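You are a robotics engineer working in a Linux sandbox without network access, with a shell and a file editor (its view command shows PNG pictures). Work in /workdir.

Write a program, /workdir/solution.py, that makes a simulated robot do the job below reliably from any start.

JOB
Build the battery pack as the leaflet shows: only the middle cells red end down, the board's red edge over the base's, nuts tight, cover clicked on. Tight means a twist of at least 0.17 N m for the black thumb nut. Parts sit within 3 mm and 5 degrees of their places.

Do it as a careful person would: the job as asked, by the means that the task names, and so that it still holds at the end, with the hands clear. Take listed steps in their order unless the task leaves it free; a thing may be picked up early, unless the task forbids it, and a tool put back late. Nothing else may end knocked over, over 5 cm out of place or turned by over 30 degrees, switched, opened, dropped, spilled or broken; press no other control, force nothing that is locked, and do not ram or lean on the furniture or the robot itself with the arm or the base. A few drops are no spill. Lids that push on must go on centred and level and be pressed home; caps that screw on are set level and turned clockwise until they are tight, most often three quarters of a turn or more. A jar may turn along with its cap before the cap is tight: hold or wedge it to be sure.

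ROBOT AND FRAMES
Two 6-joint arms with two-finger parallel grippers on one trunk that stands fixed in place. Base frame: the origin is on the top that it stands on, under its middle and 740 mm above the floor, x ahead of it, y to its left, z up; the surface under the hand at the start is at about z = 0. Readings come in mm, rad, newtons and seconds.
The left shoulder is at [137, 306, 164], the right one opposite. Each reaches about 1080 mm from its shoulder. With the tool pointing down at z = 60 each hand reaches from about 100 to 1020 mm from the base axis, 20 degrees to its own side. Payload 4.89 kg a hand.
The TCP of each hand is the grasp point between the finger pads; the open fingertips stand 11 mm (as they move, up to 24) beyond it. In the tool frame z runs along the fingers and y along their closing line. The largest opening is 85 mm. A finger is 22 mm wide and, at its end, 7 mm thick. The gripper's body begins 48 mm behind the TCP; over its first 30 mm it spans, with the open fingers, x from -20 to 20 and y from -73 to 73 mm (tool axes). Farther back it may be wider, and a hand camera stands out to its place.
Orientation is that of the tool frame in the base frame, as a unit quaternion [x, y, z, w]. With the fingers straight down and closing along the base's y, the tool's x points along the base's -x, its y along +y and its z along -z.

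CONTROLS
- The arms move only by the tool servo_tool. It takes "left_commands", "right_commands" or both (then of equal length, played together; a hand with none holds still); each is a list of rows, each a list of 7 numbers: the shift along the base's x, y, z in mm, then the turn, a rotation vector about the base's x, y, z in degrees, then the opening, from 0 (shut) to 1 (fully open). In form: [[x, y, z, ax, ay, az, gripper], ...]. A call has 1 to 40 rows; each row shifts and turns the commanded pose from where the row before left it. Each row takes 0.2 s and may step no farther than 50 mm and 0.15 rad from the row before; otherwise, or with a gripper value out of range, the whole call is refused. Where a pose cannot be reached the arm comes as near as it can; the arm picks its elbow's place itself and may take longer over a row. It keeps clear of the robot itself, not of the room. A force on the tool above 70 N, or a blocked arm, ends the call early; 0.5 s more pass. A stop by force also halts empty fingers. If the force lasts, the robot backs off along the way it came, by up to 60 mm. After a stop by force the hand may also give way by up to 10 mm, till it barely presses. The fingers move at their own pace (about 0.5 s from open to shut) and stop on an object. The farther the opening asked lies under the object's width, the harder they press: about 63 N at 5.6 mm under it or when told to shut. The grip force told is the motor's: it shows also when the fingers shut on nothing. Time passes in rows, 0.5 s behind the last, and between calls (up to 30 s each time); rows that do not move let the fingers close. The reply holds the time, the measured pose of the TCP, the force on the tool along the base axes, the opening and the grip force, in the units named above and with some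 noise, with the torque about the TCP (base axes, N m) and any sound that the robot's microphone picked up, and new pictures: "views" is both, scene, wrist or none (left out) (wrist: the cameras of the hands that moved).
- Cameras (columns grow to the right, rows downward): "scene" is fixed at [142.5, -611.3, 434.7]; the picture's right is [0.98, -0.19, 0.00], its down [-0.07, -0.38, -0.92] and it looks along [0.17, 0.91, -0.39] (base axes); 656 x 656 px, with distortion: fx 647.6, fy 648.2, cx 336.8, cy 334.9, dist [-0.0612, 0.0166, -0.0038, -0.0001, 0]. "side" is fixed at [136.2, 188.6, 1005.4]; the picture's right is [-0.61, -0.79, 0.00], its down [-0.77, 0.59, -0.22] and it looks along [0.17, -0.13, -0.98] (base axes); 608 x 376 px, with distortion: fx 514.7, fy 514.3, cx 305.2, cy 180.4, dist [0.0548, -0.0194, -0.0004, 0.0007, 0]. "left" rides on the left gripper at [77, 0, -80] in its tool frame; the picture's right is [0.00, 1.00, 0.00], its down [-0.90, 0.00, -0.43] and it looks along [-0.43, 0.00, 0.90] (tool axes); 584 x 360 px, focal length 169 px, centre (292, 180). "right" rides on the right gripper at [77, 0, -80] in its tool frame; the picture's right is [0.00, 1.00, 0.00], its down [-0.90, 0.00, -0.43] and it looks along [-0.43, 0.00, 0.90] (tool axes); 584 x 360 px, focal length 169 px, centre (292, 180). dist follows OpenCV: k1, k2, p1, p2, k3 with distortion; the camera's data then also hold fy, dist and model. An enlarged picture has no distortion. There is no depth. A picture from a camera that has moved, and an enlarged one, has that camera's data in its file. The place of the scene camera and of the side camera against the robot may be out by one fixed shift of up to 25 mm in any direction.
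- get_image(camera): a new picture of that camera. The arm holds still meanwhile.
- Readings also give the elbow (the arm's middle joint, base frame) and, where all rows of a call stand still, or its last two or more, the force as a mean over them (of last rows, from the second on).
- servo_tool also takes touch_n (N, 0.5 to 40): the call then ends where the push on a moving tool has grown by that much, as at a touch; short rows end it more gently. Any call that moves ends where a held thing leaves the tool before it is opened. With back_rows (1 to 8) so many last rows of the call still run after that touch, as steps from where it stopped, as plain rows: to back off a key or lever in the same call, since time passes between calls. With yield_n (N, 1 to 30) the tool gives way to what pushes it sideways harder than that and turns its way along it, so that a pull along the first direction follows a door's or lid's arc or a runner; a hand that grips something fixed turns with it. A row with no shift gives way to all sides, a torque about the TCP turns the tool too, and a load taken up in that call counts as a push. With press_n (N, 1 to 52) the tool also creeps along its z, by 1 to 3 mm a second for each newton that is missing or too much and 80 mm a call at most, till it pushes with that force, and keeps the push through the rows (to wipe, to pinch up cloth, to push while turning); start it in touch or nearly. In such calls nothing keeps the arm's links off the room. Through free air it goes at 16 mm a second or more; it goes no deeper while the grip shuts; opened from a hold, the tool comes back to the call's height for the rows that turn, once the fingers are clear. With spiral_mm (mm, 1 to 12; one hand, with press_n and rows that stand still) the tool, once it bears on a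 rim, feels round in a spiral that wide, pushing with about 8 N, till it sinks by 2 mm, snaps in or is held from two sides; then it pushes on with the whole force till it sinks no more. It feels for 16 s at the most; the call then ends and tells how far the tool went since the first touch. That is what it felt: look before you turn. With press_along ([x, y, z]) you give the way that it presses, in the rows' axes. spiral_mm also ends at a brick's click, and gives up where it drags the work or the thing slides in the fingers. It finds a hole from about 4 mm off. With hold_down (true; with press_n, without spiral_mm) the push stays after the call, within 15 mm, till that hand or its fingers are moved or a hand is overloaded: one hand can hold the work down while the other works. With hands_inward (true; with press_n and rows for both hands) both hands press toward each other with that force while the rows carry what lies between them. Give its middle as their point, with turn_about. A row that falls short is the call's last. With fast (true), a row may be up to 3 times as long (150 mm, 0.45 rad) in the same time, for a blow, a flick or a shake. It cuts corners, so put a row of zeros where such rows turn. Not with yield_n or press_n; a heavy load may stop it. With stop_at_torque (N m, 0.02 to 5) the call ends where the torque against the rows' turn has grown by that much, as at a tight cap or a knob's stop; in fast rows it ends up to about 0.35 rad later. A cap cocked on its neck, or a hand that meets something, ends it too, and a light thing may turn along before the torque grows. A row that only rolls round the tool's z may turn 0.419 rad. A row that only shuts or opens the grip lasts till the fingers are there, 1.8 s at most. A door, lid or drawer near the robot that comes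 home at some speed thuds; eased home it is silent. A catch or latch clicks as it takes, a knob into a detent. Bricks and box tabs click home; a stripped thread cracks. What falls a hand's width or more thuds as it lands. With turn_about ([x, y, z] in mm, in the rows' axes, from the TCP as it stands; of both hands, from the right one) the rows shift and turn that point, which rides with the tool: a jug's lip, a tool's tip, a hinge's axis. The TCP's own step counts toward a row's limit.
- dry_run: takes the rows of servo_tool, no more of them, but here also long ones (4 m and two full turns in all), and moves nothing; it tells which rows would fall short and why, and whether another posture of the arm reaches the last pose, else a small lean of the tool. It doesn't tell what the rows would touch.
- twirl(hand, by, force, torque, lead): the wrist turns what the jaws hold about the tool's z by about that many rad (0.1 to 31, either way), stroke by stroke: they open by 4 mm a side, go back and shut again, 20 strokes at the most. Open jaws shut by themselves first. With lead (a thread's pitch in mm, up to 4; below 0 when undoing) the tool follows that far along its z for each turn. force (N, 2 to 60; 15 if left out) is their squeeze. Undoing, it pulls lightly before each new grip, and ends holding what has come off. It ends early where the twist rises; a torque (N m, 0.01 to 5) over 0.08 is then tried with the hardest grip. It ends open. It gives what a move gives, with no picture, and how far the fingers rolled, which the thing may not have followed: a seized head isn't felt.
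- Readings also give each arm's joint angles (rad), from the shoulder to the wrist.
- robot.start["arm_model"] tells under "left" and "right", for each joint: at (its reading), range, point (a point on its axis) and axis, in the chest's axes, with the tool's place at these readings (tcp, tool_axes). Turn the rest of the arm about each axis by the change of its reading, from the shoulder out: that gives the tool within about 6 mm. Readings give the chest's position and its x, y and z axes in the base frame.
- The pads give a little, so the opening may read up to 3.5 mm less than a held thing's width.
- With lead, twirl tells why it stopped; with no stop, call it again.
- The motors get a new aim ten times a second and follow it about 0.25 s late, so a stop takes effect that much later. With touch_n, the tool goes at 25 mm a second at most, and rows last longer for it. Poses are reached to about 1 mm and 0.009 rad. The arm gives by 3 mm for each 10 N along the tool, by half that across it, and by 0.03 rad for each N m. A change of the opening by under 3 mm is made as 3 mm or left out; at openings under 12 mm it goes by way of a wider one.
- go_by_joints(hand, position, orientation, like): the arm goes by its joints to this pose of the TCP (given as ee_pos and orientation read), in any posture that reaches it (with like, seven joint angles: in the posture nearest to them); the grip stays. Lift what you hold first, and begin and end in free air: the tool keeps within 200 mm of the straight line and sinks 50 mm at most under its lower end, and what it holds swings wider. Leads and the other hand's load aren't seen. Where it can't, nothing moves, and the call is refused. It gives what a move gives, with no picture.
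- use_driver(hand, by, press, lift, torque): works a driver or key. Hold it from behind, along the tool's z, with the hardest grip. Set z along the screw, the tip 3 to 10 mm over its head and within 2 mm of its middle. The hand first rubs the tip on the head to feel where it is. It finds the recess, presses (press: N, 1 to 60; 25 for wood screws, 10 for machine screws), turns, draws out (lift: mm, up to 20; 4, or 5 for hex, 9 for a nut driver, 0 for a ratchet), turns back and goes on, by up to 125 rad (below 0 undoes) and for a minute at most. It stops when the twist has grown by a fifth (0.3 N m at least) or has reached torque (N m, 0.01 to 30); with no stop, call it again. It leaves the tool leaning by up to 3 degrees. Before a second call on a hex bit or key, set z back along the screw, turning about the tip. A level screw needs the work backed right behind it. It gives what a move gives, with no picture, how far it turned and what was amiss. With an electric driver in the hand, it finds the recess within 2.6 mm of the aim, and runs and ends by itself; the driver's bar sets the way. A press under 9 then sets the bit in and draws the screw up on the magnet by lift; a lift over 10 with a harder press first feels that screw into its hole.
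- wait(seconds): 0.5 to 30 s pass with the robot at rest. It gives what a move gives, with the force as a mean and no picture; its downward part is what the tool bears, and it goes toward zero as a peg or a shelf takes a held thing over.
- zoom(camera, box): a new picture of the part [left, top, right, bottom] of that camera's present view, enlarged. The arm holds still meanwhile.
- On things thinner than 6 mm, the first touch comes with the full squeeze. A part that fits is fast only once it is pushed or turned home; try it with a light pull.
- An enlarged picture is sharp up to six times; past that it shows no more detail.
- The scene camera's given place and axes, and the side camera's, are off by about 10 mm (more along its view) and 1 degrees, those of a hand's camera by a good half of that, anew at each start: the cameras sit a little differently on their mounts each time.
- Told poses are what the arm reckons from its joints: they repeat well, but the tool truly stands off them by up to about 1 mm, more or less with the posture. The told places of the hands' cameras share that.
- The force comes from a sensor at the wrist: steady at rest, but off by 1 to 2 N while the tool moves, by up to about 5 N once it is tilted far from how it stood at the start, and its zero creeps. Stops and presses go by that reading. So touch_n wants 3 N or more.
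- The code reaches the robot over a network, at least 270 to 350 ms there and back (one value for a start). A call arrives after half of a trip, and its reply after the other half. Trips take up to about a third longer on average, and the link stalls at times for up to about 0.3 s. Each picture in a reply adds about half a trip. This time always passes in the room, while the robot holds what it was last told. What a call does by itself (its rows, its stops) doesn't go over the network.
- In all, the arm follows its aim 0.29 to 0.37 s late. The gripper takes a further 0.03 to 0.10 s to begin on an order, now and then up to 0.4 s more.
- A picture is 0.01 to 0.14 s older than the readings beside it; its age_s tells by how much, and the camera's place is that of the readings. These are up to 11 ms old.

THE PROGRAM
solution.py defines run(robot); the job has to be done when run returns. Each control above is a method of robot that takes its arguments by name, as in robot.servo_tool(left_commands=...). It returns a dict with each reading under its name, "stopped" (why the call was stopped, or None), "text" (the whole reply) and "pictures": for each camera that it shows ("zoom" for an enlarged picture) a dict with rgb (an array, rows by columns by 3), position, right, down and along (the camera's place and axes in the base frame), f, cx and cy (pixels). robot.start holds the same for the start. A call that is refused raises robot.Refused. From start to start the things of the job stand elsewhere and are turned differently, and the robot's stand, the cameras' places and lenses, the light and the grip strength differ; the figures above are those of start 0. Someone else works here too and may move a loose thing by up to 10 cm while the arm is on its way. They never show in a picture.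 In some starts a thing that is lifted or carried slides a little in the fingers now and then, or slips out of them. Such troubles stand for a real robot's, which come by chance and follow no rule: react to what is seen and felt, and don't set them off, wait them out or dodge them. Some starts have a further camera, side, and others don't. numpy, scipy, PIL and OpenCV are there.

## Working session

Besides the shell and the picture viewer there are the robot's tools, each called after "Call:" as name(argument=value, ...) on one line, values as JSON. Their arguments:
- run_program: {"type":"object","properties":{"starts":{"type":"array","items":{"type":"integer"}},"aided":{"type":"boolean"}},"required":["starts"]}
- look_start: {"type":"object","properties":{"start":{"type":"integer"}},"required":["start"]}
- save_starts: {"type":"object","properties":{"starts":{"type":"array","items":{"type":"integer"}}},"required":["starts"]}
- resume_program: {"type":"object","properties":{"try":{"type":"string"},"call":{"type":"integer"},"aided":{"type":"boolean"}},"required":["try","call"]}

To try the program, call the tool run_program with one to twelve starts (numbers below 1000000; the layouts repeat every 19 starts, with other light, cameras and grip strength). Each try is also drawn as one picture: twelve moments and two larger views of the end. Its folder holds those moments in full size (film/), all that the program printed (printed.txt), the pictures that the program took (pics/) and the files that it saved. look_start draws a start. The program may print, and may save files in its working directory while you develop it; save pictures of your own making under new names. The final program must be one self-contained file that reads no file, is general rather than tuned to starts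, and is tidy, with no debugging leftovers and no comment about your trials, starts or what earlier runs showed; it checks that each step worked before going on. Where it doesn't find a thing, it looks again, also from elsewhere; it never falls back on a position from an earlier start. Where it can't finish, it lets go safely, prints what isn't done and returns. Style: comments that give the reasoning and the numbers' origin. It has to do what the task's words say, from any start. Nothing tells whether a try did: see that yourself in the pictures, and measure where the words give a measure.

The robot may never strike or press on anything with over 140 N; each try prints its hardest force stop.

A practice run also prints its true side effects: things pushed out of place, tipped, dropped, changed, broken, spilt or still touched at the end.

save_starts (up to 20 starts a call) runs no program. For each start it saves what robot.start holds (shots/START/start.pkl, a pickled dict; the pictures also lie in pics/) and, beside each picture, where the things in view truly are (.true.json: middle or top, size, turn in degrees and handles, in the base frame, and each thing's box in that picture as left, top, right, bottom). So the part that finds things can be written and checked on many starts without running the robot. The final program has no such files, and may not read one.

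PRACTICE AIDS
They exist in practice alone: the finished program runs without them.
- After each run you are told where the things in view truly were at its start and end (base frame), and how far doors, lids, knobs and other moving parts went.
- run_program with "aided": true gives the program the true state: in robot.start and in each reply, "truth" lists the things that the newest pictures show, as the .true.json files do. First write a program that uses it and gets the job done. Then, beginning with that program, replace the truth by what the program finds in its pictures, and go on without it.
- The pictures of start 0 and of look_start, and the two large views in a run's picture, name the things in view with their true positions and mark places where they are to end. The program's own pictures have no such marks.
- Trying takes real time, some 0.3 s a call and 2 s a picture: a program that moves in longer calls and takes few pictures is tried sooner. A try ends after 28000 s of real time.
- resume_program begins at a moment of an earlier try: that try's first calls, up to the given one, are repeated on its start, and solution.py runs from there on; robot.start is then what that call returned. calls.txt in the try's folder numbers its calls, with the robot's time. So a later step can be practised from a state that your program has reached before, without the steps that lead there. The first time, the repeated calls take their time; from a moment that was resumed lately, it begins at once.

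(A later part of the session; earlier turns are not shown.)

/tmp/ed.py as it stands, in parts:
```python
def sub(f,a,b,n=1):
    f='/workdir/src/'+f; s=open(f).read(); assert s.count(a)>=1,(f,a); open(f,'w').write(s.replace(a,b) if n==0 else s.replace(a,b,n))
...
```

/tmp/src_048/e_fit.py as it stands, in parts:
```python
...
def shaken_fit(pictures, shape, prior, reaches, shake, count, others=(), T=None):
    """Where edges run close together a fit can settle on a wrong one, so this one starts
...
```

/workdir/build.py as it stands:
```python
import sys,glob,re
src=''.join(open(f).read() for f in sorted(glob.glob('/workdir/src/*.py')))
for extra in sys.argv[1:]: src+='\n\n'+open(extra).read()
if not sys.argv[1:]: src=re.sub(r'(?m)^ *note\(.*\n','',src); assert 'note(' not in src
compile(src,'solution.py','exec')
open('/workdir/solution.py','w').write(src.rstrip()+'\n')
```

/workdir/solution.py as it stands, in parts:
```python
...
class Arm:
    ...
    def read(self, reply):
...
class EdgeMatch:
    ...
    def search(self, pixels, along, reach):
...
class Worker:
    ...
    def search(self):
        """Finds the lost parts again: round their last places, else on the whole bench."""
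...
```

```bash
cd /workdir && python build.py && wc -l solution.py && awk 'length>120' solution.py | wc -l && python - <<'E'
import ast,re
s=open('solution.py').read()
t=ast.parse(s)
names=[n.id for n in ast.walk(t) if isinstance(n,ast.Name) and isinstance(n.ctx,ast.Load)]
attrs=[n.attr for n in ast.walk(t) if isinstance(n,ast.Attribute)]
used=set(names)|set(attrs)
for n in t.body:
    if isinstance(n,(ast.Import,ast.ImportFrom)):
        for a in n.names:
            if (a.asname or a.name).split('.')[0] not in used: print('unused import',a.name)
    elif isinstance(n,(ast.FunctionDef,ast.ClassDef)):
        if n.name not in used: print('unused',n.name)
        if isinstance(n,ast.ClassDef):
            for m in n.body:
                if isinstance(m,ast.FunctionDef) and m.name not in used and not m.name.startswith('__'): print('unused method',n.name,m.name)
    elif isinstance(n,ast.Assign):
        for x in ast.walk(n):
            if isinstance(x,ast.Name) and isinstance(x.ctx,ast.Store) and x.id not in used: print('unused const',x.id)
for f in ast.walk(t):
    if isinstance(f,ast.FunctionDef):
        st={x.id for x in ast.walk(f) if isinstance(x,ast.Name) and isinstance(x.ctx,ast.Store)}|{a.arg for a in f.args.args}
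        ld={x.id for x in ast.walk(f) if isinstance(x,ast.Name) and isinstance(x.ctx,ast.Load)}
        u=st-ld-{'_','self'}
        if u: print(f.name,f.lineno,u)
for i,l in enumerate(s.split('\n'),1):
    if re.search(r'\b(trial|start \d|run \d|debug|TODO|note\(|open\(|truth|earlier run|practice|measured in|sim\b)',l,re.I): print(i,l)
E
```

```text
2809 solution.py
26
unused run
pairs 2230 {'stops'}
pairs 2250 {'stops'}
4 A pose is a 4 x 4 matrix. Sizes of parts and of the gripper were measured in enlarged
278         each of the three big joints, as measured in presses."""
342 USUAL_WHITE = 0.055 + 0.04j      # where white lies on that plane, in the light they were measured in
```

```bash
cd /workdir && awk 'length>120 {print FILENAME":"FNR": "$0}' src/*.py | grep -v "note(" ; sed -n 1,60p solution.py
```

```text
src/e_fit.py:168:     fitted, share = shaken_fit([picture], kind.shape, prior, (reach, 0.6 * reach, min(0.7, 0.6 * reach), 0.4), shake, 5, others)
src/e_fit.py:183:     scores = [sample(picture.likeness(loosely.get(colour, colour)), picture.project(points[seen & (shape.colours == colour)])[None])
src/f_parts.py:44:     return shape.disc(8.5, 0, 0, 65, "red").disc(4.1, 0, 0, 65, None).disc(8.45, 0, 0, 0, None, -1).disc(7.3, 0, 0, 0, None, -1)
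src/f_parts.py:181: MODULE = Kind("module", module_shape(), ["purple"], [LYING, -LYING], [OVER, ON_SIDE, -ON_SIDE, LYING / 2, -LYING / 2], 1)
src/g_find.py:113:         support = sum(edge_support(picture, kind.shape, T, offsets, (), blurred) for picture, blurred in zip(pictures, lines))
src/g_find.py:158:         guesses += guesses_by_edges(pictures, kind, apply(guesses[0], kind.blot) if guesses and kind.radius > 25 else place)
src/g_find.py:160:         result = fit(pictures, kind.shape, resting_prior(kind, guess, fallen), first + reaches, [*others, *hiding(kind, guess)])
src/g_find.py:170:         results = [shaken_fit(pictures, kind.shape, resting_prior(kind, guess, fallen), reaches, shake, count, others, start)
src/g_find.py:202:     for merit, T in sorted((locate(pictures, kind, place, known, True) for place in places), key=lambda result: -result[0]):
src/g_find.py:203:         if merit > 1.4 and not any(Part(kind, T).overlaps(other) for other in parts + [part for part in known if part.kind is kind]):
src/g_find.py:289:     voters = np.zeros((len(heights), *(BENCH_SIZE / step).astype(int)), np.uint32)      # a bit for each of a survey's pictures
src/h_plan.py:28:             for grasp in grasps((side * (low + 11 * abs(cos(radians(lean)))), 0, z), Y, width, [side * lean], firm=lean in firm)]
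src/h_plan.py:42:     MODULE: plug_grasps(-4.5, 26, {45: 3.2, 35: 4.7, 55: 2}, {90: 7, 72: 5, 108: 9, 130: 11, 135: 5.5}) + grasps((0, 0, 4), Y, 26),
src/h_plan.py:229:         if tool[2, 2] > 0.1 or abs(tool[2, 1]) > 0.77 or apply(tool, hand_skin(grasp.width, 7))[:, 2].min() < floor + 0.3:
src/i_work.py:122:                     pictures.append(zoom_on(self.arm, point + radius * np.r_[np.eye(3), -np.eye(3)]) if radius else zoom(self.arm, SURVEY_BOX))
src/i_work.py:208:                 if slid_share > max(share, first + 0.1) and paint_seen(picture, part.kind.shape, slid, others) > paint - 0.05:
src/i_zplan.py:31:         return list(self.open_places(part, [turn(Z * yaw) @ rest for rest in rests for yaw in self.kind.yaws(rest, 12)]))
src/i_zplan.py:41:             found = filter(self.fit_to_pick, (self.bench.stance(part, T, grasp, PICK_MARGINS, place.floor) for T in poses))
src/i_zplan.py:86:                     merit = min(pick.play, 6) + min(put.play, 3) - 0.3 * turning - 0.5 * (number // 2) - 8 * hidden[pick]
src/i_zplan.py:148:                 found.append((kind.tilt(T) + drop / 20 + acos(-np.clip((T @ grasp.T)[2, 2], -1, 1)) / 4, raised(T, drop)))
src/i_zplan.py:189:                         along = [self.bench.stance(part, shift(*share * move) @ part.pose, grasp, [2]) for share in shares[1:]]
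src/j_job.py:119:                         or fallen and Rescuer(self, self.bench, fallen, None, play).begin() or self.make_room(parts, goal, play))
src/j_job.py:152:         bench = self.bench.with_parts([Part(pack_kind(STEPS[:number]), pose), *(p for kind in later for p in self.loose(kind))])
src/j_job.py:155:         grasps = [grasp for grasp in planner.grasps if grasp.firm and (step.kind is not MODULE or (part.pose @ grasp.T)[2, 2] < -0.3)]
src/j_job.py:170:                 if not any(self.cramped(step, shift(*-4 * outward) @ there) for step in snags + STEPS if self.loose(step.kind)):
src/j_job.py:214:             T, share = close_fit(self.picture, step.kind, raised(self.pack.pose @ step.place, rise), shifts, degrees, 1.5, others)
"""Builds the battery pack of the leaflet with two arms and their hand cameras.

All lengths are in mm, angles in rad unless they go through radians(), forces in N.
A pose is a 4 x 4 matrix. Sizes of parts and of the gripper were measured in enlarged
pictures from several sides.
"""
import itertools
from copy import copy
from functools import cached_property, lru_cache
from math import acos, atan2, ceil, cos, pi, radians, sin, tan

import cv2
import numpy as np
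from numpy.linalg import inv, norm
from scipy import ndimage
from scipy.sparse.csgraph import connected_components
from scipy.spatial import KDTree
from scipy.spatial.transform import Rotation

X, Y, Z = np.eye(3)


class Trouble(Exception):
    """A step did not go as planned; the caller looks again and retries."""


class GiveUp(Exception):
    """A step can't be done, and trying again would not help."""


# ---------------------------------------------------------------------------------------
# Poses
# ---------------------------------------------------------------------------------------

def shift(x=0.0, y=0.0, z=0.0):
    T = np.eye(4)
    T[:3, 3] = x, y, z
    return T


def turn(rotvec):
    T = np.eye(4)
    T[:3, :3] = cv2.Rodrigues(np.array(rotvec, float))[0]
    return T


def frame(x_axis, y_axis, z_axis, origin):
    T = np.eye(4)
    T[:3] = np.column_stack([x_axis, y_axis, z_axis, origin])
    return T


def small_move(v):
    """The pose change for six numbers: a shift, then a rotation vector."""
    return shift(*v[:3]) @ turn(v[3:])


def rotvec_of(T):
    return Rotation.from_matrix(T[:3, :3]).as_rotvec()
```

```bash
cd /workdir && cat /tmp/ed.py && cat > /tmp/a.py <<'E'
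exec(open('/tmp/ed.py').read())
sub('e_fit.py','''    fitted, share = shaken_fit([picture], kind.shape, prior, (reach, 0.6 * reach, min(0.7, 0.6 * reach), 0.4), shake, 5, others)''',
'''    reaches = (reach, 0.6 * reach, min(0.7, 0.6 * reach), 0.4)
    fitted, share = shaken_fit([picture], kind.shape, prior, reaches, shake, 5, others)''')
E
python - < /tmp/a.py; sed -n 160,192p src/e_fit.py; sed -n 40,45p src/f_parts.py; sed -n 178,184p src/f_parts.py
```

```text
def sub(f,a,b,n=1):
    f='/workdir/src/'+f; s=open(f).read(); assert s.count(a)>=1,(f,a); open(f,'w').write(s.replace(a,b) if n==0 else s.replace(a,b,n))
def cut(f,a,b,new=''):
    f='/workdir/src/'+f; s=open(f).read(); i=s.index(a); j=s.index(b,i) if b else len(s); open(f,'w').write(s[:i]+new+s[j:])
def close_fit(picture, kind, T, shifts, degrees, reach, others=(), axes=np.eye(4)):
    """Fits one close picture, given how far off the pose may be along some axes.

    One picture tells distance only by size, and a rim seen 0.1 mm too wide puts a cell 2 mm
    too near. So the fitted place is weighed against the known one along the line of sight."""
    spread_of = np.r_[np.minimum(shifts, reach), np.radians(np.minimum(degrees, 2))]
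    shake = abs(np.kron(np.eye(2), axes[:3, :3])) @ spread_of
    prior = Prior(T, shifts, degrees, axes)
    reaches = (reach, 0.6 * reach, min(0.7, 0.6 * reach), 0.4)
    fitted, share = shaken_fit([picture], kind.shape, prior, reaches, shake, 5, others)
    moved = apply(fitted, kind.middle) - apply(T, kind.middle)
    ray = apply(fitted, kind.middle) - picture.camera[:3, 3]
    doubt = np.outer(ray, ray) * (0.15 / kind.blot_width * 2) ** 2 + 0.05 ** 2 * np.eye(3)
    known = axes[:3, :3] @ np.diag(np.square(shifts)) @ axes[:3, :3].T
    return shift(*-doubt @ np.linalg.solve(known + doubt, moved)) @ fitted, share


def paint_seen(picture, shape, T, others=()):
    """How well the spots that are in sight have their colours (0 to 1)."""
    points, normals = apply(T, shape.spots[:, 0]), shape.spots[:, 1] @ T[:3, :3].T
    seen = (unit(picture.camera[:3, 3] - points) * normals).sum(axis=1) > 0.3
    seen &= in_sight(picture, points + 0.3 * normals, [*(solid.moved(T) for solid in shape.solids), *others])
    # From near, a part may itself set the level against which black and white are judged.
    loosely = {"black": "not light", "white": "not dark"}
    scores = [sample(picture.likeness(loosely.get(colour, colour)), picture.project(points[seen & (shape.colours == colour)])[None])
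              for colour in set(shape.colours[seen])]
    return np.hstack(scores).mean() if scores else 0.0


def zoom_on(arm, points, margin=6):
    """An enlarged picture in which the points (base frame) fill the frame."""
    camera = arm.pose @ arm.told_mount @ arm.camera_error
    local = apply(inv(camera), points)
    shape = Shape(2, is_round=True).cylinder(9, (0, 56.5), "teal", rims=(-1,), rounding=0.8)
    shape.cylinder(9, (56.5, 65), "red", rims=(1,), rounding=0.8)
    outward = shape.circle(9, 2)
    shape.add_edges(9 * outward + 56.5 * Z, np.cross(Z, outward), outward, outward)
    return shape.disc(8.5, 0, 0, 65, "red").disc(4.1, 0, 0, 65, None).disc(8.45, 0, 0, 0, None, -1).disc(7.3, 0, 0, 0, None, -1)

SPACER = Kind("spacer", spacer_shape(), ["blue"], [UPRIGHT], [LYING], 0)
BOARD = Kind("board", board_shape(), ["green"], [UPRIGHT], [OVER], 1, [(0, 0), (14, 0), (11, 10), (11, -10)], (6, 8))
NUT = Kind("nut", nut_shape(), ["black"], [UPRIGHT], [OVER, LYING, radians(47) * Y], 0)      # on hub and rim
MODULE = Kind("module", module_shape(), ["purple"], [LYING, -LYING], [OVER, ON_SIDE, -ON_SIDE, LYING / 2, -LYING / 2], 1)
FUSE = Kind("fuse", fuse_shape(), ["yellow"], [LYING], [OVER, ON_SIDE], 2)
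COVER = Kind("cover", cover_shape(), ["orange"], [UPRIGHT, ON_SIDE], [LYING], 2)
PLUGS = MODULE, FUSE
```

```bash
cd /workdir && cat src/j_job.py src/k_run.py
```

```text
# ---------------------------------------------------------------------------------------
# The job
# ---------------------------------------------------------------------------------------

class Step:
    """A part of the leaflet: its pose in the pack, how far over that it first engages, and
    the earlier step whose part has the holes for it."""

    def __init__(self, kind, place, entry, host=None):
        self.kind, self.place, self.entry, self.host = kind, place, entry, host
        # How far short it may stop and count as down; a nut's thread takes it the last 5 mm.
        self.slack = 6.5 if kind is NUT else 2
        # From how far short it is well enough guided to be let go of and pressed home.
        self.tight = 0 if kind is NUT else entry - 1.2 if kind in PLUGS else min(entry - 3, 15)


def on_studs(kind, x, z):
    return Step(kind, shift(x, 0, z), STUD_TOP - z)


SOCKET_TOP = 92
LOWER_HOLDER, TOP_BOARD = on_studs(HOLDER, 0, 14), on_studs(BOARD, 0, 79)
# The leaflet's order. The two middle cells, at x = 0, go in upside down. Fuse and module share
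# one picture; the fuse is first, as fingers that hold it would not pass the wider module.
STEPS = [LOWER_HOLDER,
         *(Step(CELL, shift(x, y, 14) if x else shift(x, y, 79) @ turn(Y * pi), 18, LOWER_HOLDER)
           for x, y in CELL_PLACES),
         *(on_studs(SPACER, x, 32) for x in STUDS),
         on_studs(HOLDER, 0, 61),
         TOP_BOARD,
         *(on_studs(NUT, x, 80.6) for x in STUDS),
         Step(FUSE, shift(16, 0, SOCKET_TOP), PIN_LENGTH, TOP_BOARD),
         Step(MODULE, shift(-16, 0, SOCKET_TOP), PIN_LENGTH, TOP_BOARD),
         Step(COVER, shift(z=6), 100)]
FIRM_PUSH = 50      # push fits take up to 45 N, and the sensor may be off by a few


def pack_kind(steps):
    """What the pack looks like after some steps."""
    return stacked(tuple(steps)) if steps else BASE


@lru_cache(None)
def stacked(steps):
    shape = Shape().add(BASE.shape, np.eye(4))
    for step in steps:
        shape.add(step.kind.shape, step.place)
    spots, normals = shape.spots.transpose(1, 0, 2)
    shows = np.ones(len(spots), bool)
    for solid in shape.solids:
        shows &= ~solid.hides(spots + normals, spots + 1000 * (normals + 1.5 * Z))
    shape.spots, shape.colours = shape.spots[shows], shape.colours[shows]
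    broad = [step.kind for step in steps if step.kind in (HOLDER, BOARD, COVER)]
    return Kind("pack", shape, [BASE, *broad][-1].paints, [UPRIGHT], [], 1)


class Builder(Worker):

    def __init__(self, robot):
        super().__init__(robot)
        self.pack, self.done = None, []      # done: the steps whose parts are on the pack
        self.tight = []                      # those whose nuts are tight

    def loose(self, kind):
        return [part for part in self.bench.parts if part.kind is kind and part is not self.pack]

    def accounted_for(self):
        built = [] if self.pack in self.lost else self.done
        return super().accounted_for() + [Part(step.kind, self.pack.pose @ step.place) for step in built]

    def take_stock(self):
        """Finds all parts, and what else stands on the bench."""
        for arm in self.arms:
            if calibrate(arm) < 0.6:
                raise Trouble(f"the {arm.side} camera does not show its fingers clearly")

        def complete(pictures, caution=0.0):
            for kind, count in NEEDED.items():
                if len(self.loose(kind)) < count:
                    self.bench.parts += find(pictures, kind, count - len(self.loose(kind)), self.bench.parts, caution)
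            note("have", len(self.bench.parts))
            return len(self.bench.parts) == sum(NEEDED.values())
        first = self.survey()
        if not complete(first):
            second = self.survey(*ELSEWHERE)
            if not complete(second):
                complete(first + second, -0.25)
        self.bench.set_relief(relief(first, self.bench.parts))
        if not self.loose(BASE):
            raise GiveUp("the base is nowhere to be seen")
        self.pack, = self.loose(BASE)

    def make_room(self, parts, goal, play):
        """Begins to set a loose part aside that keeps the hand from some parts or their goal."""
        def gap(other):
            points = [goal[:3, 3], *(part.middle for part in parts)]
            return min(norm(other.middle - point) for point in points) - other.kind.radius

        def way_is_free(standing):
            planner = Planner(self, self.bench.with_parts(standing), parts, goal, play)
            return any(planner.leads_on(part, part, stops) for stops in (0, 1) for part in parts)

        def suits(place):      # what stands is not laid down
            kept = other.kind.tilt(place.pose) < 0.1 and abs(place.pose[2, 2]) > abs(other.pose[2, 2]) - 0.5
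            return kept and way_is_free([*rest, place])
        for other in sorted(self.bench.parts, key=gap):
            rest = [part for part in self.bench.parts if part is not other]
            if other is not self.pack and other not in parts and gap(other) < 130 and way_is_free(rest):
                transfer = Planner(self, self.bench, [other], None, play, suits).begin()
                if transfer:
                    return transfer
        return None

    def begin_transfer(self, parts, goal, clear):
        """Brings a hand over the next part to be moved, by the least risky means that will do."""
        fallen = [part for part in parts if part.fallen]
        for play in (2.5, 0):
            transfer = (Planner(self, self.bench, parts, goal, play).begin(clear)
                        or fallen and Rescuer(self, self.bench, fallen, None, play).begin() or self.make_room(parts, goal, play))
            if transfer:
                return transfer
        transfer = Rescuer(self, self.bench, parts, None).begin() or Raker(self, self.bench, parts[:1], None).begin()
        if not transfer:
            raise self.lose(parts[0], "is out of reach as it seems to lie", True)
        return transfer

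    def fetch(self, parts, goal, clear):
        """Takes one of some like parts in a grasp that fits a goal; gives the stance there."""
        for _ in range(8):
            part, pick, put, last = self.begin_transfer(parts, goal, clear)
            if not pick.grasp.width:
                self.rake(part, pick, put)
            elif self.pick_up(part, pick):
                if last:
                    return put
                self.set_down(put)
        raise Trouble(f"no firm hold on the {parts[0].kind.name}")

    def set_aside(self):
        """Frees the hand of what it holds, at an open place."""
        part, rescuer = self.held, Rescuer(self, self.bench, [self.held], None)
        for _, landing in rescuer.landings(self.grasp):
            for put in rescuer.puts(part, self.grasp, landing):
                if rescuer.stands(self.arm, part, put) and self.travel(put.above(HOVER)):
                    return self.set_down(put)
        raise GiveUp(f"there is no place to set the {part.kind.name} down")

    def cramped(self, step, pose):
        """Whether the hands would lack room for a step, with the base at a pose."""
        number, parts = STEPS.index(step), self.loose(step.kind)
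        later = {other.kind for other in STEPS[number:]} - {step.kind}
        bench = self.bench.with_parts([Part(pack_kind(STEPS[:number]), pose), *(p for kind in later for p in self.loose(kind))])
        planner, part = Planner(self, bench, parts, pose @ step.place), parts[0]
        # The keyed module can be taken only by the side that is up. A nut needs room to turn.
        grasps = [grasp for grasp in planner.grasps if grasp.firm and (step.kind is not MODULE or (part.pose @ grasp.T)[2, 2] < -0.3)]
        fitting = (put for arm in self.by_readiness() for grasp in grasps
                   for put in planner.stances(part, None, grasp, False) if planner.stands(arm, part, put))
        return next(itertools.islice(fitting, 15 if step.kind is NUT else 0, None), None) is None

    def place_base(self):
        """Shifts the base if it stands too near the trunk or otherwise awkwardly, keeping
        within the 5 cm and 30 degrees by which things may be displaced."""
        here = self.pack.pose
        outward = unit(here[:3, 3] * [1, 1, 0])
        # It may creep by a few millimetres while it is worked on.
        snags = [step for step in STEPS if self.loose(step.kind) and self.cramped(step, shift(*-4 * outward) @ here)]
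        for way, twist in itertools.product((0, 45, -45, 90, -90) if snags else (), (0, 22, -22)):
            there = shift(*apply(turn(Z * radians(way)), 40 * outward)) @ here @ turn(Z * radians(twist))
            if self.bench.room(apply(there, BASE.skin), [self.pack]) > 8:
                if not any(self.cramped(step, shift(*-4 * outward) @ there) for step in snags + STEPS if self.loose(step.kind)):
                    note("base to", way, twist, [STEPS.index(s) for s in snags])
                    return self.set_down(self.fetch([self.pack], there, HOVER))

    def view_pack(self, step, put):
        """Carries the part over its seat, and on the way looks at the pack."""
        place = inv(self.pack.pose) @ put.pose
        clear = max(step.entry, self.pack.skin[:, 2].max() - apply(put.pose, step.kind.skin)[:, 2].min()) + 20
        over = put.above(clear)
        if step.kind in (HOLDER, BOARD, COVER):      # these would hide the pack
            back = shift(x=-125 if step.kind is COVER else -95)
            views = [over @ move for move in (back, shift(y=120), shift(y=-120), turn(Z * pi) @ back,
                                              turn(Z * pi / 2) @ back, turn(-Z * pi / 2) @ back)]
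        else:                                        # a leaning hand has its camera low
            views = [raised(over, 110), over] if put.grasp.lean else [over, raised(over, 60)]
        if not any(self.travel(view) and self.sight(self.pack) for view in views):
            raise self.lose(self.pack, "is not where it was")
        put.pose = self.pack.pose @ place
        if step.host:      # it has up to a millimetre of play on the studs
            host = self.pack.pose @ step.host.place
            seen, share, _ = self.sight_on_pack(step.host, [0.7, 0.7, 0.4], [0.2, 0.2, 0.7])
            if share > 0.6:
                put.pose = seen @ inv(host) @ put.pose
        if not self.travel(put.above(clear)):
            raise Trouble("no way to the pack")
        self.sight_in_hand()
        distance, angle = apart(self.in_hand, inv(self.grasp.T))
        if distance > 12 or angle > 0.2:
            raise Trouble(f"the {step.kind.name} has slid too far in the fingers")
        if step.kind in (SPACER, NUT):      # what is seen of the pack has play round the studs
            stud = shift(*put.pose[:2, 3], STUD_TOP)
            picture = zoom_on(self.arm, apply(stud, STUD.skin))
            seen, share = close_fit(picture, STUD, scanned(picture, STUD, stud, self.held.solids),
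                                    [1, 1, 0.01], [0.01] * 3, 0.5, self.held.solids)
            note("stud", "", share, 0.0, stud, seen, picture, STUD)
            if share > 0.6 and apart(seen, stud)[0] < 2.5:
                put.pose = seen @ inv(stud) @ put.pose

    def sight_on_pack(self, step, shifts, degrees, highest=0):
        """Fits one of the pack's parts, which may stand so much too high, by itself to the last
        picture of the pack. Gives its pose, and the shares of its edges and paint that are seen."""
        others = Part(pack_kind([other for other in self.done if other is not step]), self.pack.pose).solids
        results = []
        for rise in np.arange(0, highest + 1, 2.5):
            T, share = close_fit(self.picture, step.kind, raised(self.pack.pose @ step.place, rise), shifts, degrees, 1.5, others)
            results.append((T, share, paint_seen(self.picture, step.kind.shape, T, others)))
            if share > 0.8:
                break
        T, share, paint = max(results, key=lambda result: result[1] + result[2] / 2 - result[0][2, 3] / 100)
        note("on pack", step.kind.name, share, paint, self.pack.pose @ step.place, T, self.picture, step.kind)
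        return T, share, paint

    def insert(self, step, put):
        """Lowers the held part by feel; gives how far it stays short of its place."""
        arm = self.arm
        home = put.pose @ inv(self.in_hand)

        def short():
            self.check_hold()
            return arm.pose[2, 3] - home[2, 3]
        arm.settle(raised(home, step.entry + 3))
        note("settled", step.kind.name, 0, 0, raised(home, step.entry + 3), arm.pose)
        for _ in range(3):
            # Slowly while it enters and as it comes home, faster in between.
            legs = [(height, pace) for height, pace in ((step.entry - 4, 0.8), (3, 3)) if 3 <= height < short() - 1]
            for height, pace in legs if step.entry > 12 else []:
                if not arm.feel((height - short()) * Z, 4 + pace, pace):
                    break
            else:
                arm.feel((-4 - short()) * Z, 5, 0.8)
            note("down", short(), arm.force)
            before = short()
            if before > step.slack:
                arm.press(15, 3, spiral_mm=3)
                note("spiral", short(), arm.force)
            if not step.slack < short() < before - 1:
                break
        return short()

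    def plug_in(self, step, put):
        """Starts the held plug in its socket; gives how far it stays short of its place.

        A socket grips the pins from its mouth on, so feeling round would drag the pack along.
        The hand pushes as hard as the pads bear, and tries with a light pull. The pictures
        are least sure along the line of sight, so further tries are to either side that way."""
        arm = self.arm
        for aside in (0, 0.8, -0.8, 1.6, -1.6):
            arm.settle(raised(put.pose @ shift(x=aside) @ inv(self.in_hand), step.entry + 3))
            idle = arm.force[2]
            arm.feel(-9 * Z, 5, 0.8)
            bottom = arm.press(24, 8)
            self.check_hold()
            self.sight_in_hand()      # it may have slid in the pads rather than gone in
            short = self.held.pose[2, 3] - put.pose[2, 3]
            note("plug", aside, short, arm.force[2] - idle)
            if short < step.entry - 3.5:
                return short
            for _ in range(8):
                arm.nudge(1.3 * Z)
                note("pull", arm.force[2] - idle, arm.pose[2, 3] - bottom)
                if arm.force[2] < idle - 1.6:      # the pack weighs 6 N
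                    arm.press(24, 6)
                    return min(short, step.tight)
                if arm.pose[2, 3] > bottom + 3:
                    break
        return np.inf

    def seat(self, step, put):
        """Carries the held part to the pack and puts it in; gives how far short it was felt to be."""
        arm = self.arm
        for _ in range(2):
            self.view_pack(step, put)
            idle = arm.force[2]
            short = self.plug_in(step, put) if step.kind in PLUGS else self.insert(step, put)
            if short <= max(step.slack, step.tight):
                return short
            height = arm.pose[2, 3]
            arm.feel(max(5, step.entry + 10 - short) * Z, 10)
            arm.send(arm.still(3))
            if arm.force[2] < idle - 3:      # it is fast after all, and the pack has come up with it
                arm.feel((height - 2 - arm.pose[2, 3]) * Z, 10, 1.5)
                return short
        raise Trouble(f"the {step.kind.name} does not go in")

    def place(self, step):
        """Fetches a step's part and lets go of it in its seat; gives how far short it was felt to be."""
        if not self.loose(step.kind):      # till it is found, it counts as lying under the bench
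            self.bench.parts.append(Part(step.kind, shift(HUB[0], 0, -200)))
            raise self.lose(self.bench.parts[-1], "has not been seen yet", True)
        # One that has fallen may lie in the way, so it is taken first.
        parts = [part for part in self.loose(step.kind) if part.fallen] or self.loose(step.kind)
        put = self.fetch(parts, self.pack.pose @ step.place, step.entry + 20)
        arm, part = self.arm, self.held
        arm.clicked = False
        try:
            short = self.seat(step, put)
        except Trouble:
            self.back_off()
            # What slips out right over its seat may drop into it; the next look at the pack will tell.
            if part in self.lost and norm((part.middle - apply(put.pose, step.kind.middle))[:2]) < 5:
                self.lost.remove(part)
                self.add_to_pack(step, part)
            raise
        if step.kind is COVER:
            arm.press(FIRM_PUSH, 10)
        self.add_to_pack(step, part)
        if step.kind is NUT:      # the fingers stay round it
            self.held = None
        else:
            self.let_go(put.opening)
        return short

    def add_to_pack(self, step, part):
        self.bench.parts.remove(part)
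        self.count_done([*self.done, step])

    def count_done(self, steps):
        self.done, self.pack.kind = steps, pack_kind(steps)

    def go_over(self, point, yaws, what):
        """Brings the hand, fingers down, to 35 mm over a point of the pack."""
        poses = sorted((pointing_down(point, yaw) for yaw in yaws), key=lambda T: angle_between(T, self.arm.pose))
        if not any(self.travel(raised(T, 35)) for T in poses):
            raise Trouble(f"no way to the {what}")

    def check_seat(self, step):
        """Looks whether a step's part is on the pack; gives how far it stands over its place."""
        here, spot, seen = self.arm.pose, (self.pack.pose @ step.place)[:3, 3] * [1, 1, 0], False
        for view in (here, *(pointing_down(spot + SEARCH_HEIGHT * Z, yaw) for yaw in (0, pi / 2, -pi / 2))):
            if (view is here or self.travel(view)) and self.sight(self.pack):
                T, share, paint = self.sight_on_pack(step, [0.5, 0.5, 4], [1, 1, 1.5], max(step.tight, step.slack))
                if share > 0.45 and paint > 0.3 or step.kind in PLUGS and share > 0.3 and paint > 0.75:
                    return T[2, 3] - (self.pack.pose @ step.place)[2, 3]
                seen = True
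        whole = self.done
        self.count_done(whole[:-1])
        if not seen and not self.sight(self.pack):      # with the part or without, it isn't here
            self.count_done(whole)
            raise self.lose(self.pack, "is not where it was")
        self.bench.parts.append(Part(step.kind, step.kind.rested(self.pack.pose @ step.place)))
        raise self.lose(self.bench.parts[-1], "is not on the pack", True)

    def tighten(self, step, height):
        """Screws a nut down from a height with the fingers, which may still be round it."""
        arm, seat = self.arm, self.pack.pose @ step.place
        level = np.r_[seat[:2, 3], SOCKET_TOP + 2 + fingertip(24)]
        if norm(arm.pose[:3, 3] - level) > 10:
            arm.opening = NUT_OPENING
            self.go_over(level, np.arange(4) * pi / 2, "nut")
            arm.settle(placed(arm.pose, level + 15 * Z))
            if not arm.feel(-15 * Z, 5, 2):
                raise Trouble("the fingers met something by the nut")
        wrench = Wrench(arm, np.r_[arm.pose[:2, 3], level[2]])
        try:
            ends = wrench.roll_range(lambda hand: self.bench.room(hand, [self.pack]) > 5)
            wrench.run_down(*ends, height)
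            wrench.make_tight(*ends, seat)
            self.tight.append(step)
        finally:
            arm.relax()
            arm.grip(NUT_OPENING)
        arm.follow([raised(arm.pose, HOVER)], 10)

    def press_home(self, step):
        """Presses a part home with the fingertips; gives how far it then stands over its place."""
        arm, seat = self.arm, self.pack.pose @ step.place
        arm.opening = 7 if step.kind is SPACER else 0      # round the stud
        tips = np.r_[seat[:2, 3], apply(seat, step.kind.skin)[:, 2].max() + fingertip(arm.opening)]
        # The fingertips lie along a plug, and between the rows of cells on a holder.
        along = yaw_of(self.pack.pose) + (pi / 2 if step.kind in PLUGS else 0)
        self.go_over(tips, (along, along + pi), step.kind.name)
        arm.settle(raised(placed(arm.pose, tips), step.tight + 2), 0.6)
        arm.feel((tips[2] - 3 - arm.pose[2, 3]) * Z, 5, 0.8)
        note("on top", arm.pose[2, 3] - tips[2])
        short = arm.press(FIRM_PUSH, 8, seat[:3, 0] * (step.kind in PLUGS)) - tips[2]
        note("pressed", short)
        arm.follow([raised(arm.pose, HOVER)], 10)
        return short

    def attempt(self, step):
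        fresh = step not in self.done
        short = self.place(step) if fresh else np.inf
        if step.kind is NUT:
            if step not in self.tight:
                self.tighten(step, THREAD if fresh else self.check_seat(step) - 0.3)
            if self.check_seat(step) > 3:
                self.tight.remove(step)
                raise Trouble("the nut is tight but not down")
        elif step.kind in (*PLUGS, COVER):      # these snap home
            self.check_seat(step)
            short = self.press_home(step)
            self.check_seat(step)
            if not self.arm.clicked and (step.kind is COVER or short > 0):
                raise Trouble(f"the {step.kind.name} does not snap home")
        elif max(short, self.check_seat(step)) > 2:
            if self.press_home(step) > 2:
                raise Trouble(f"the {step.kind.name} does not go home")
            self.check_seat(step)

    def recover(self):
        """After a trouble: gets the hand up and empty, and finds what was lost."""
        self.back_off()
        if self.held:
            self.set_aside()
        self.search()

    def persist(self, action, *arguments):
        """Does something, and after a trouble looks again and does it anew."""
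        for tries in range(10):
            try:
                if tries:
                    self.recover()
                return action(*arguments)
            except Trouble as trouble:
                note("TROUBLE", trouble)
                print(f"Trouble: {trouble}.")
        raise GiveUp("too many troubles in a row")

    def withdraw(self):
        """Ends with the hand empty, open and well above the bench."""
        try:
            self.back_off()
            if self.held:
                self.set_aside()
            self.rise(self.arm, SURVEY_HEIGHT)
            self.arm.grip(FULL_OPENING)
        except (Trouble, GiveUp, self.robot.Refused) as reason:
            print(f"The hand could not be cleared: {reason}.")


def run(robot):
    builder, to_do = Builder(robot), list(STEPS)
    try:
        builder.persist(builder.take_stock)
        builder.persist(builder.place_base)
        while to_do:
            builder.persist(builder.attempt, to_do[0])
            to_do.pop(0)
        print("The pack is built.")
    except (GiveUp, robot.Refused) as reason:
        print(f"Stopped: {reason}. Not done: {', '.join(step.kind.name for step in to_do)}.")
    finally:
        builder.withdraw()
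```

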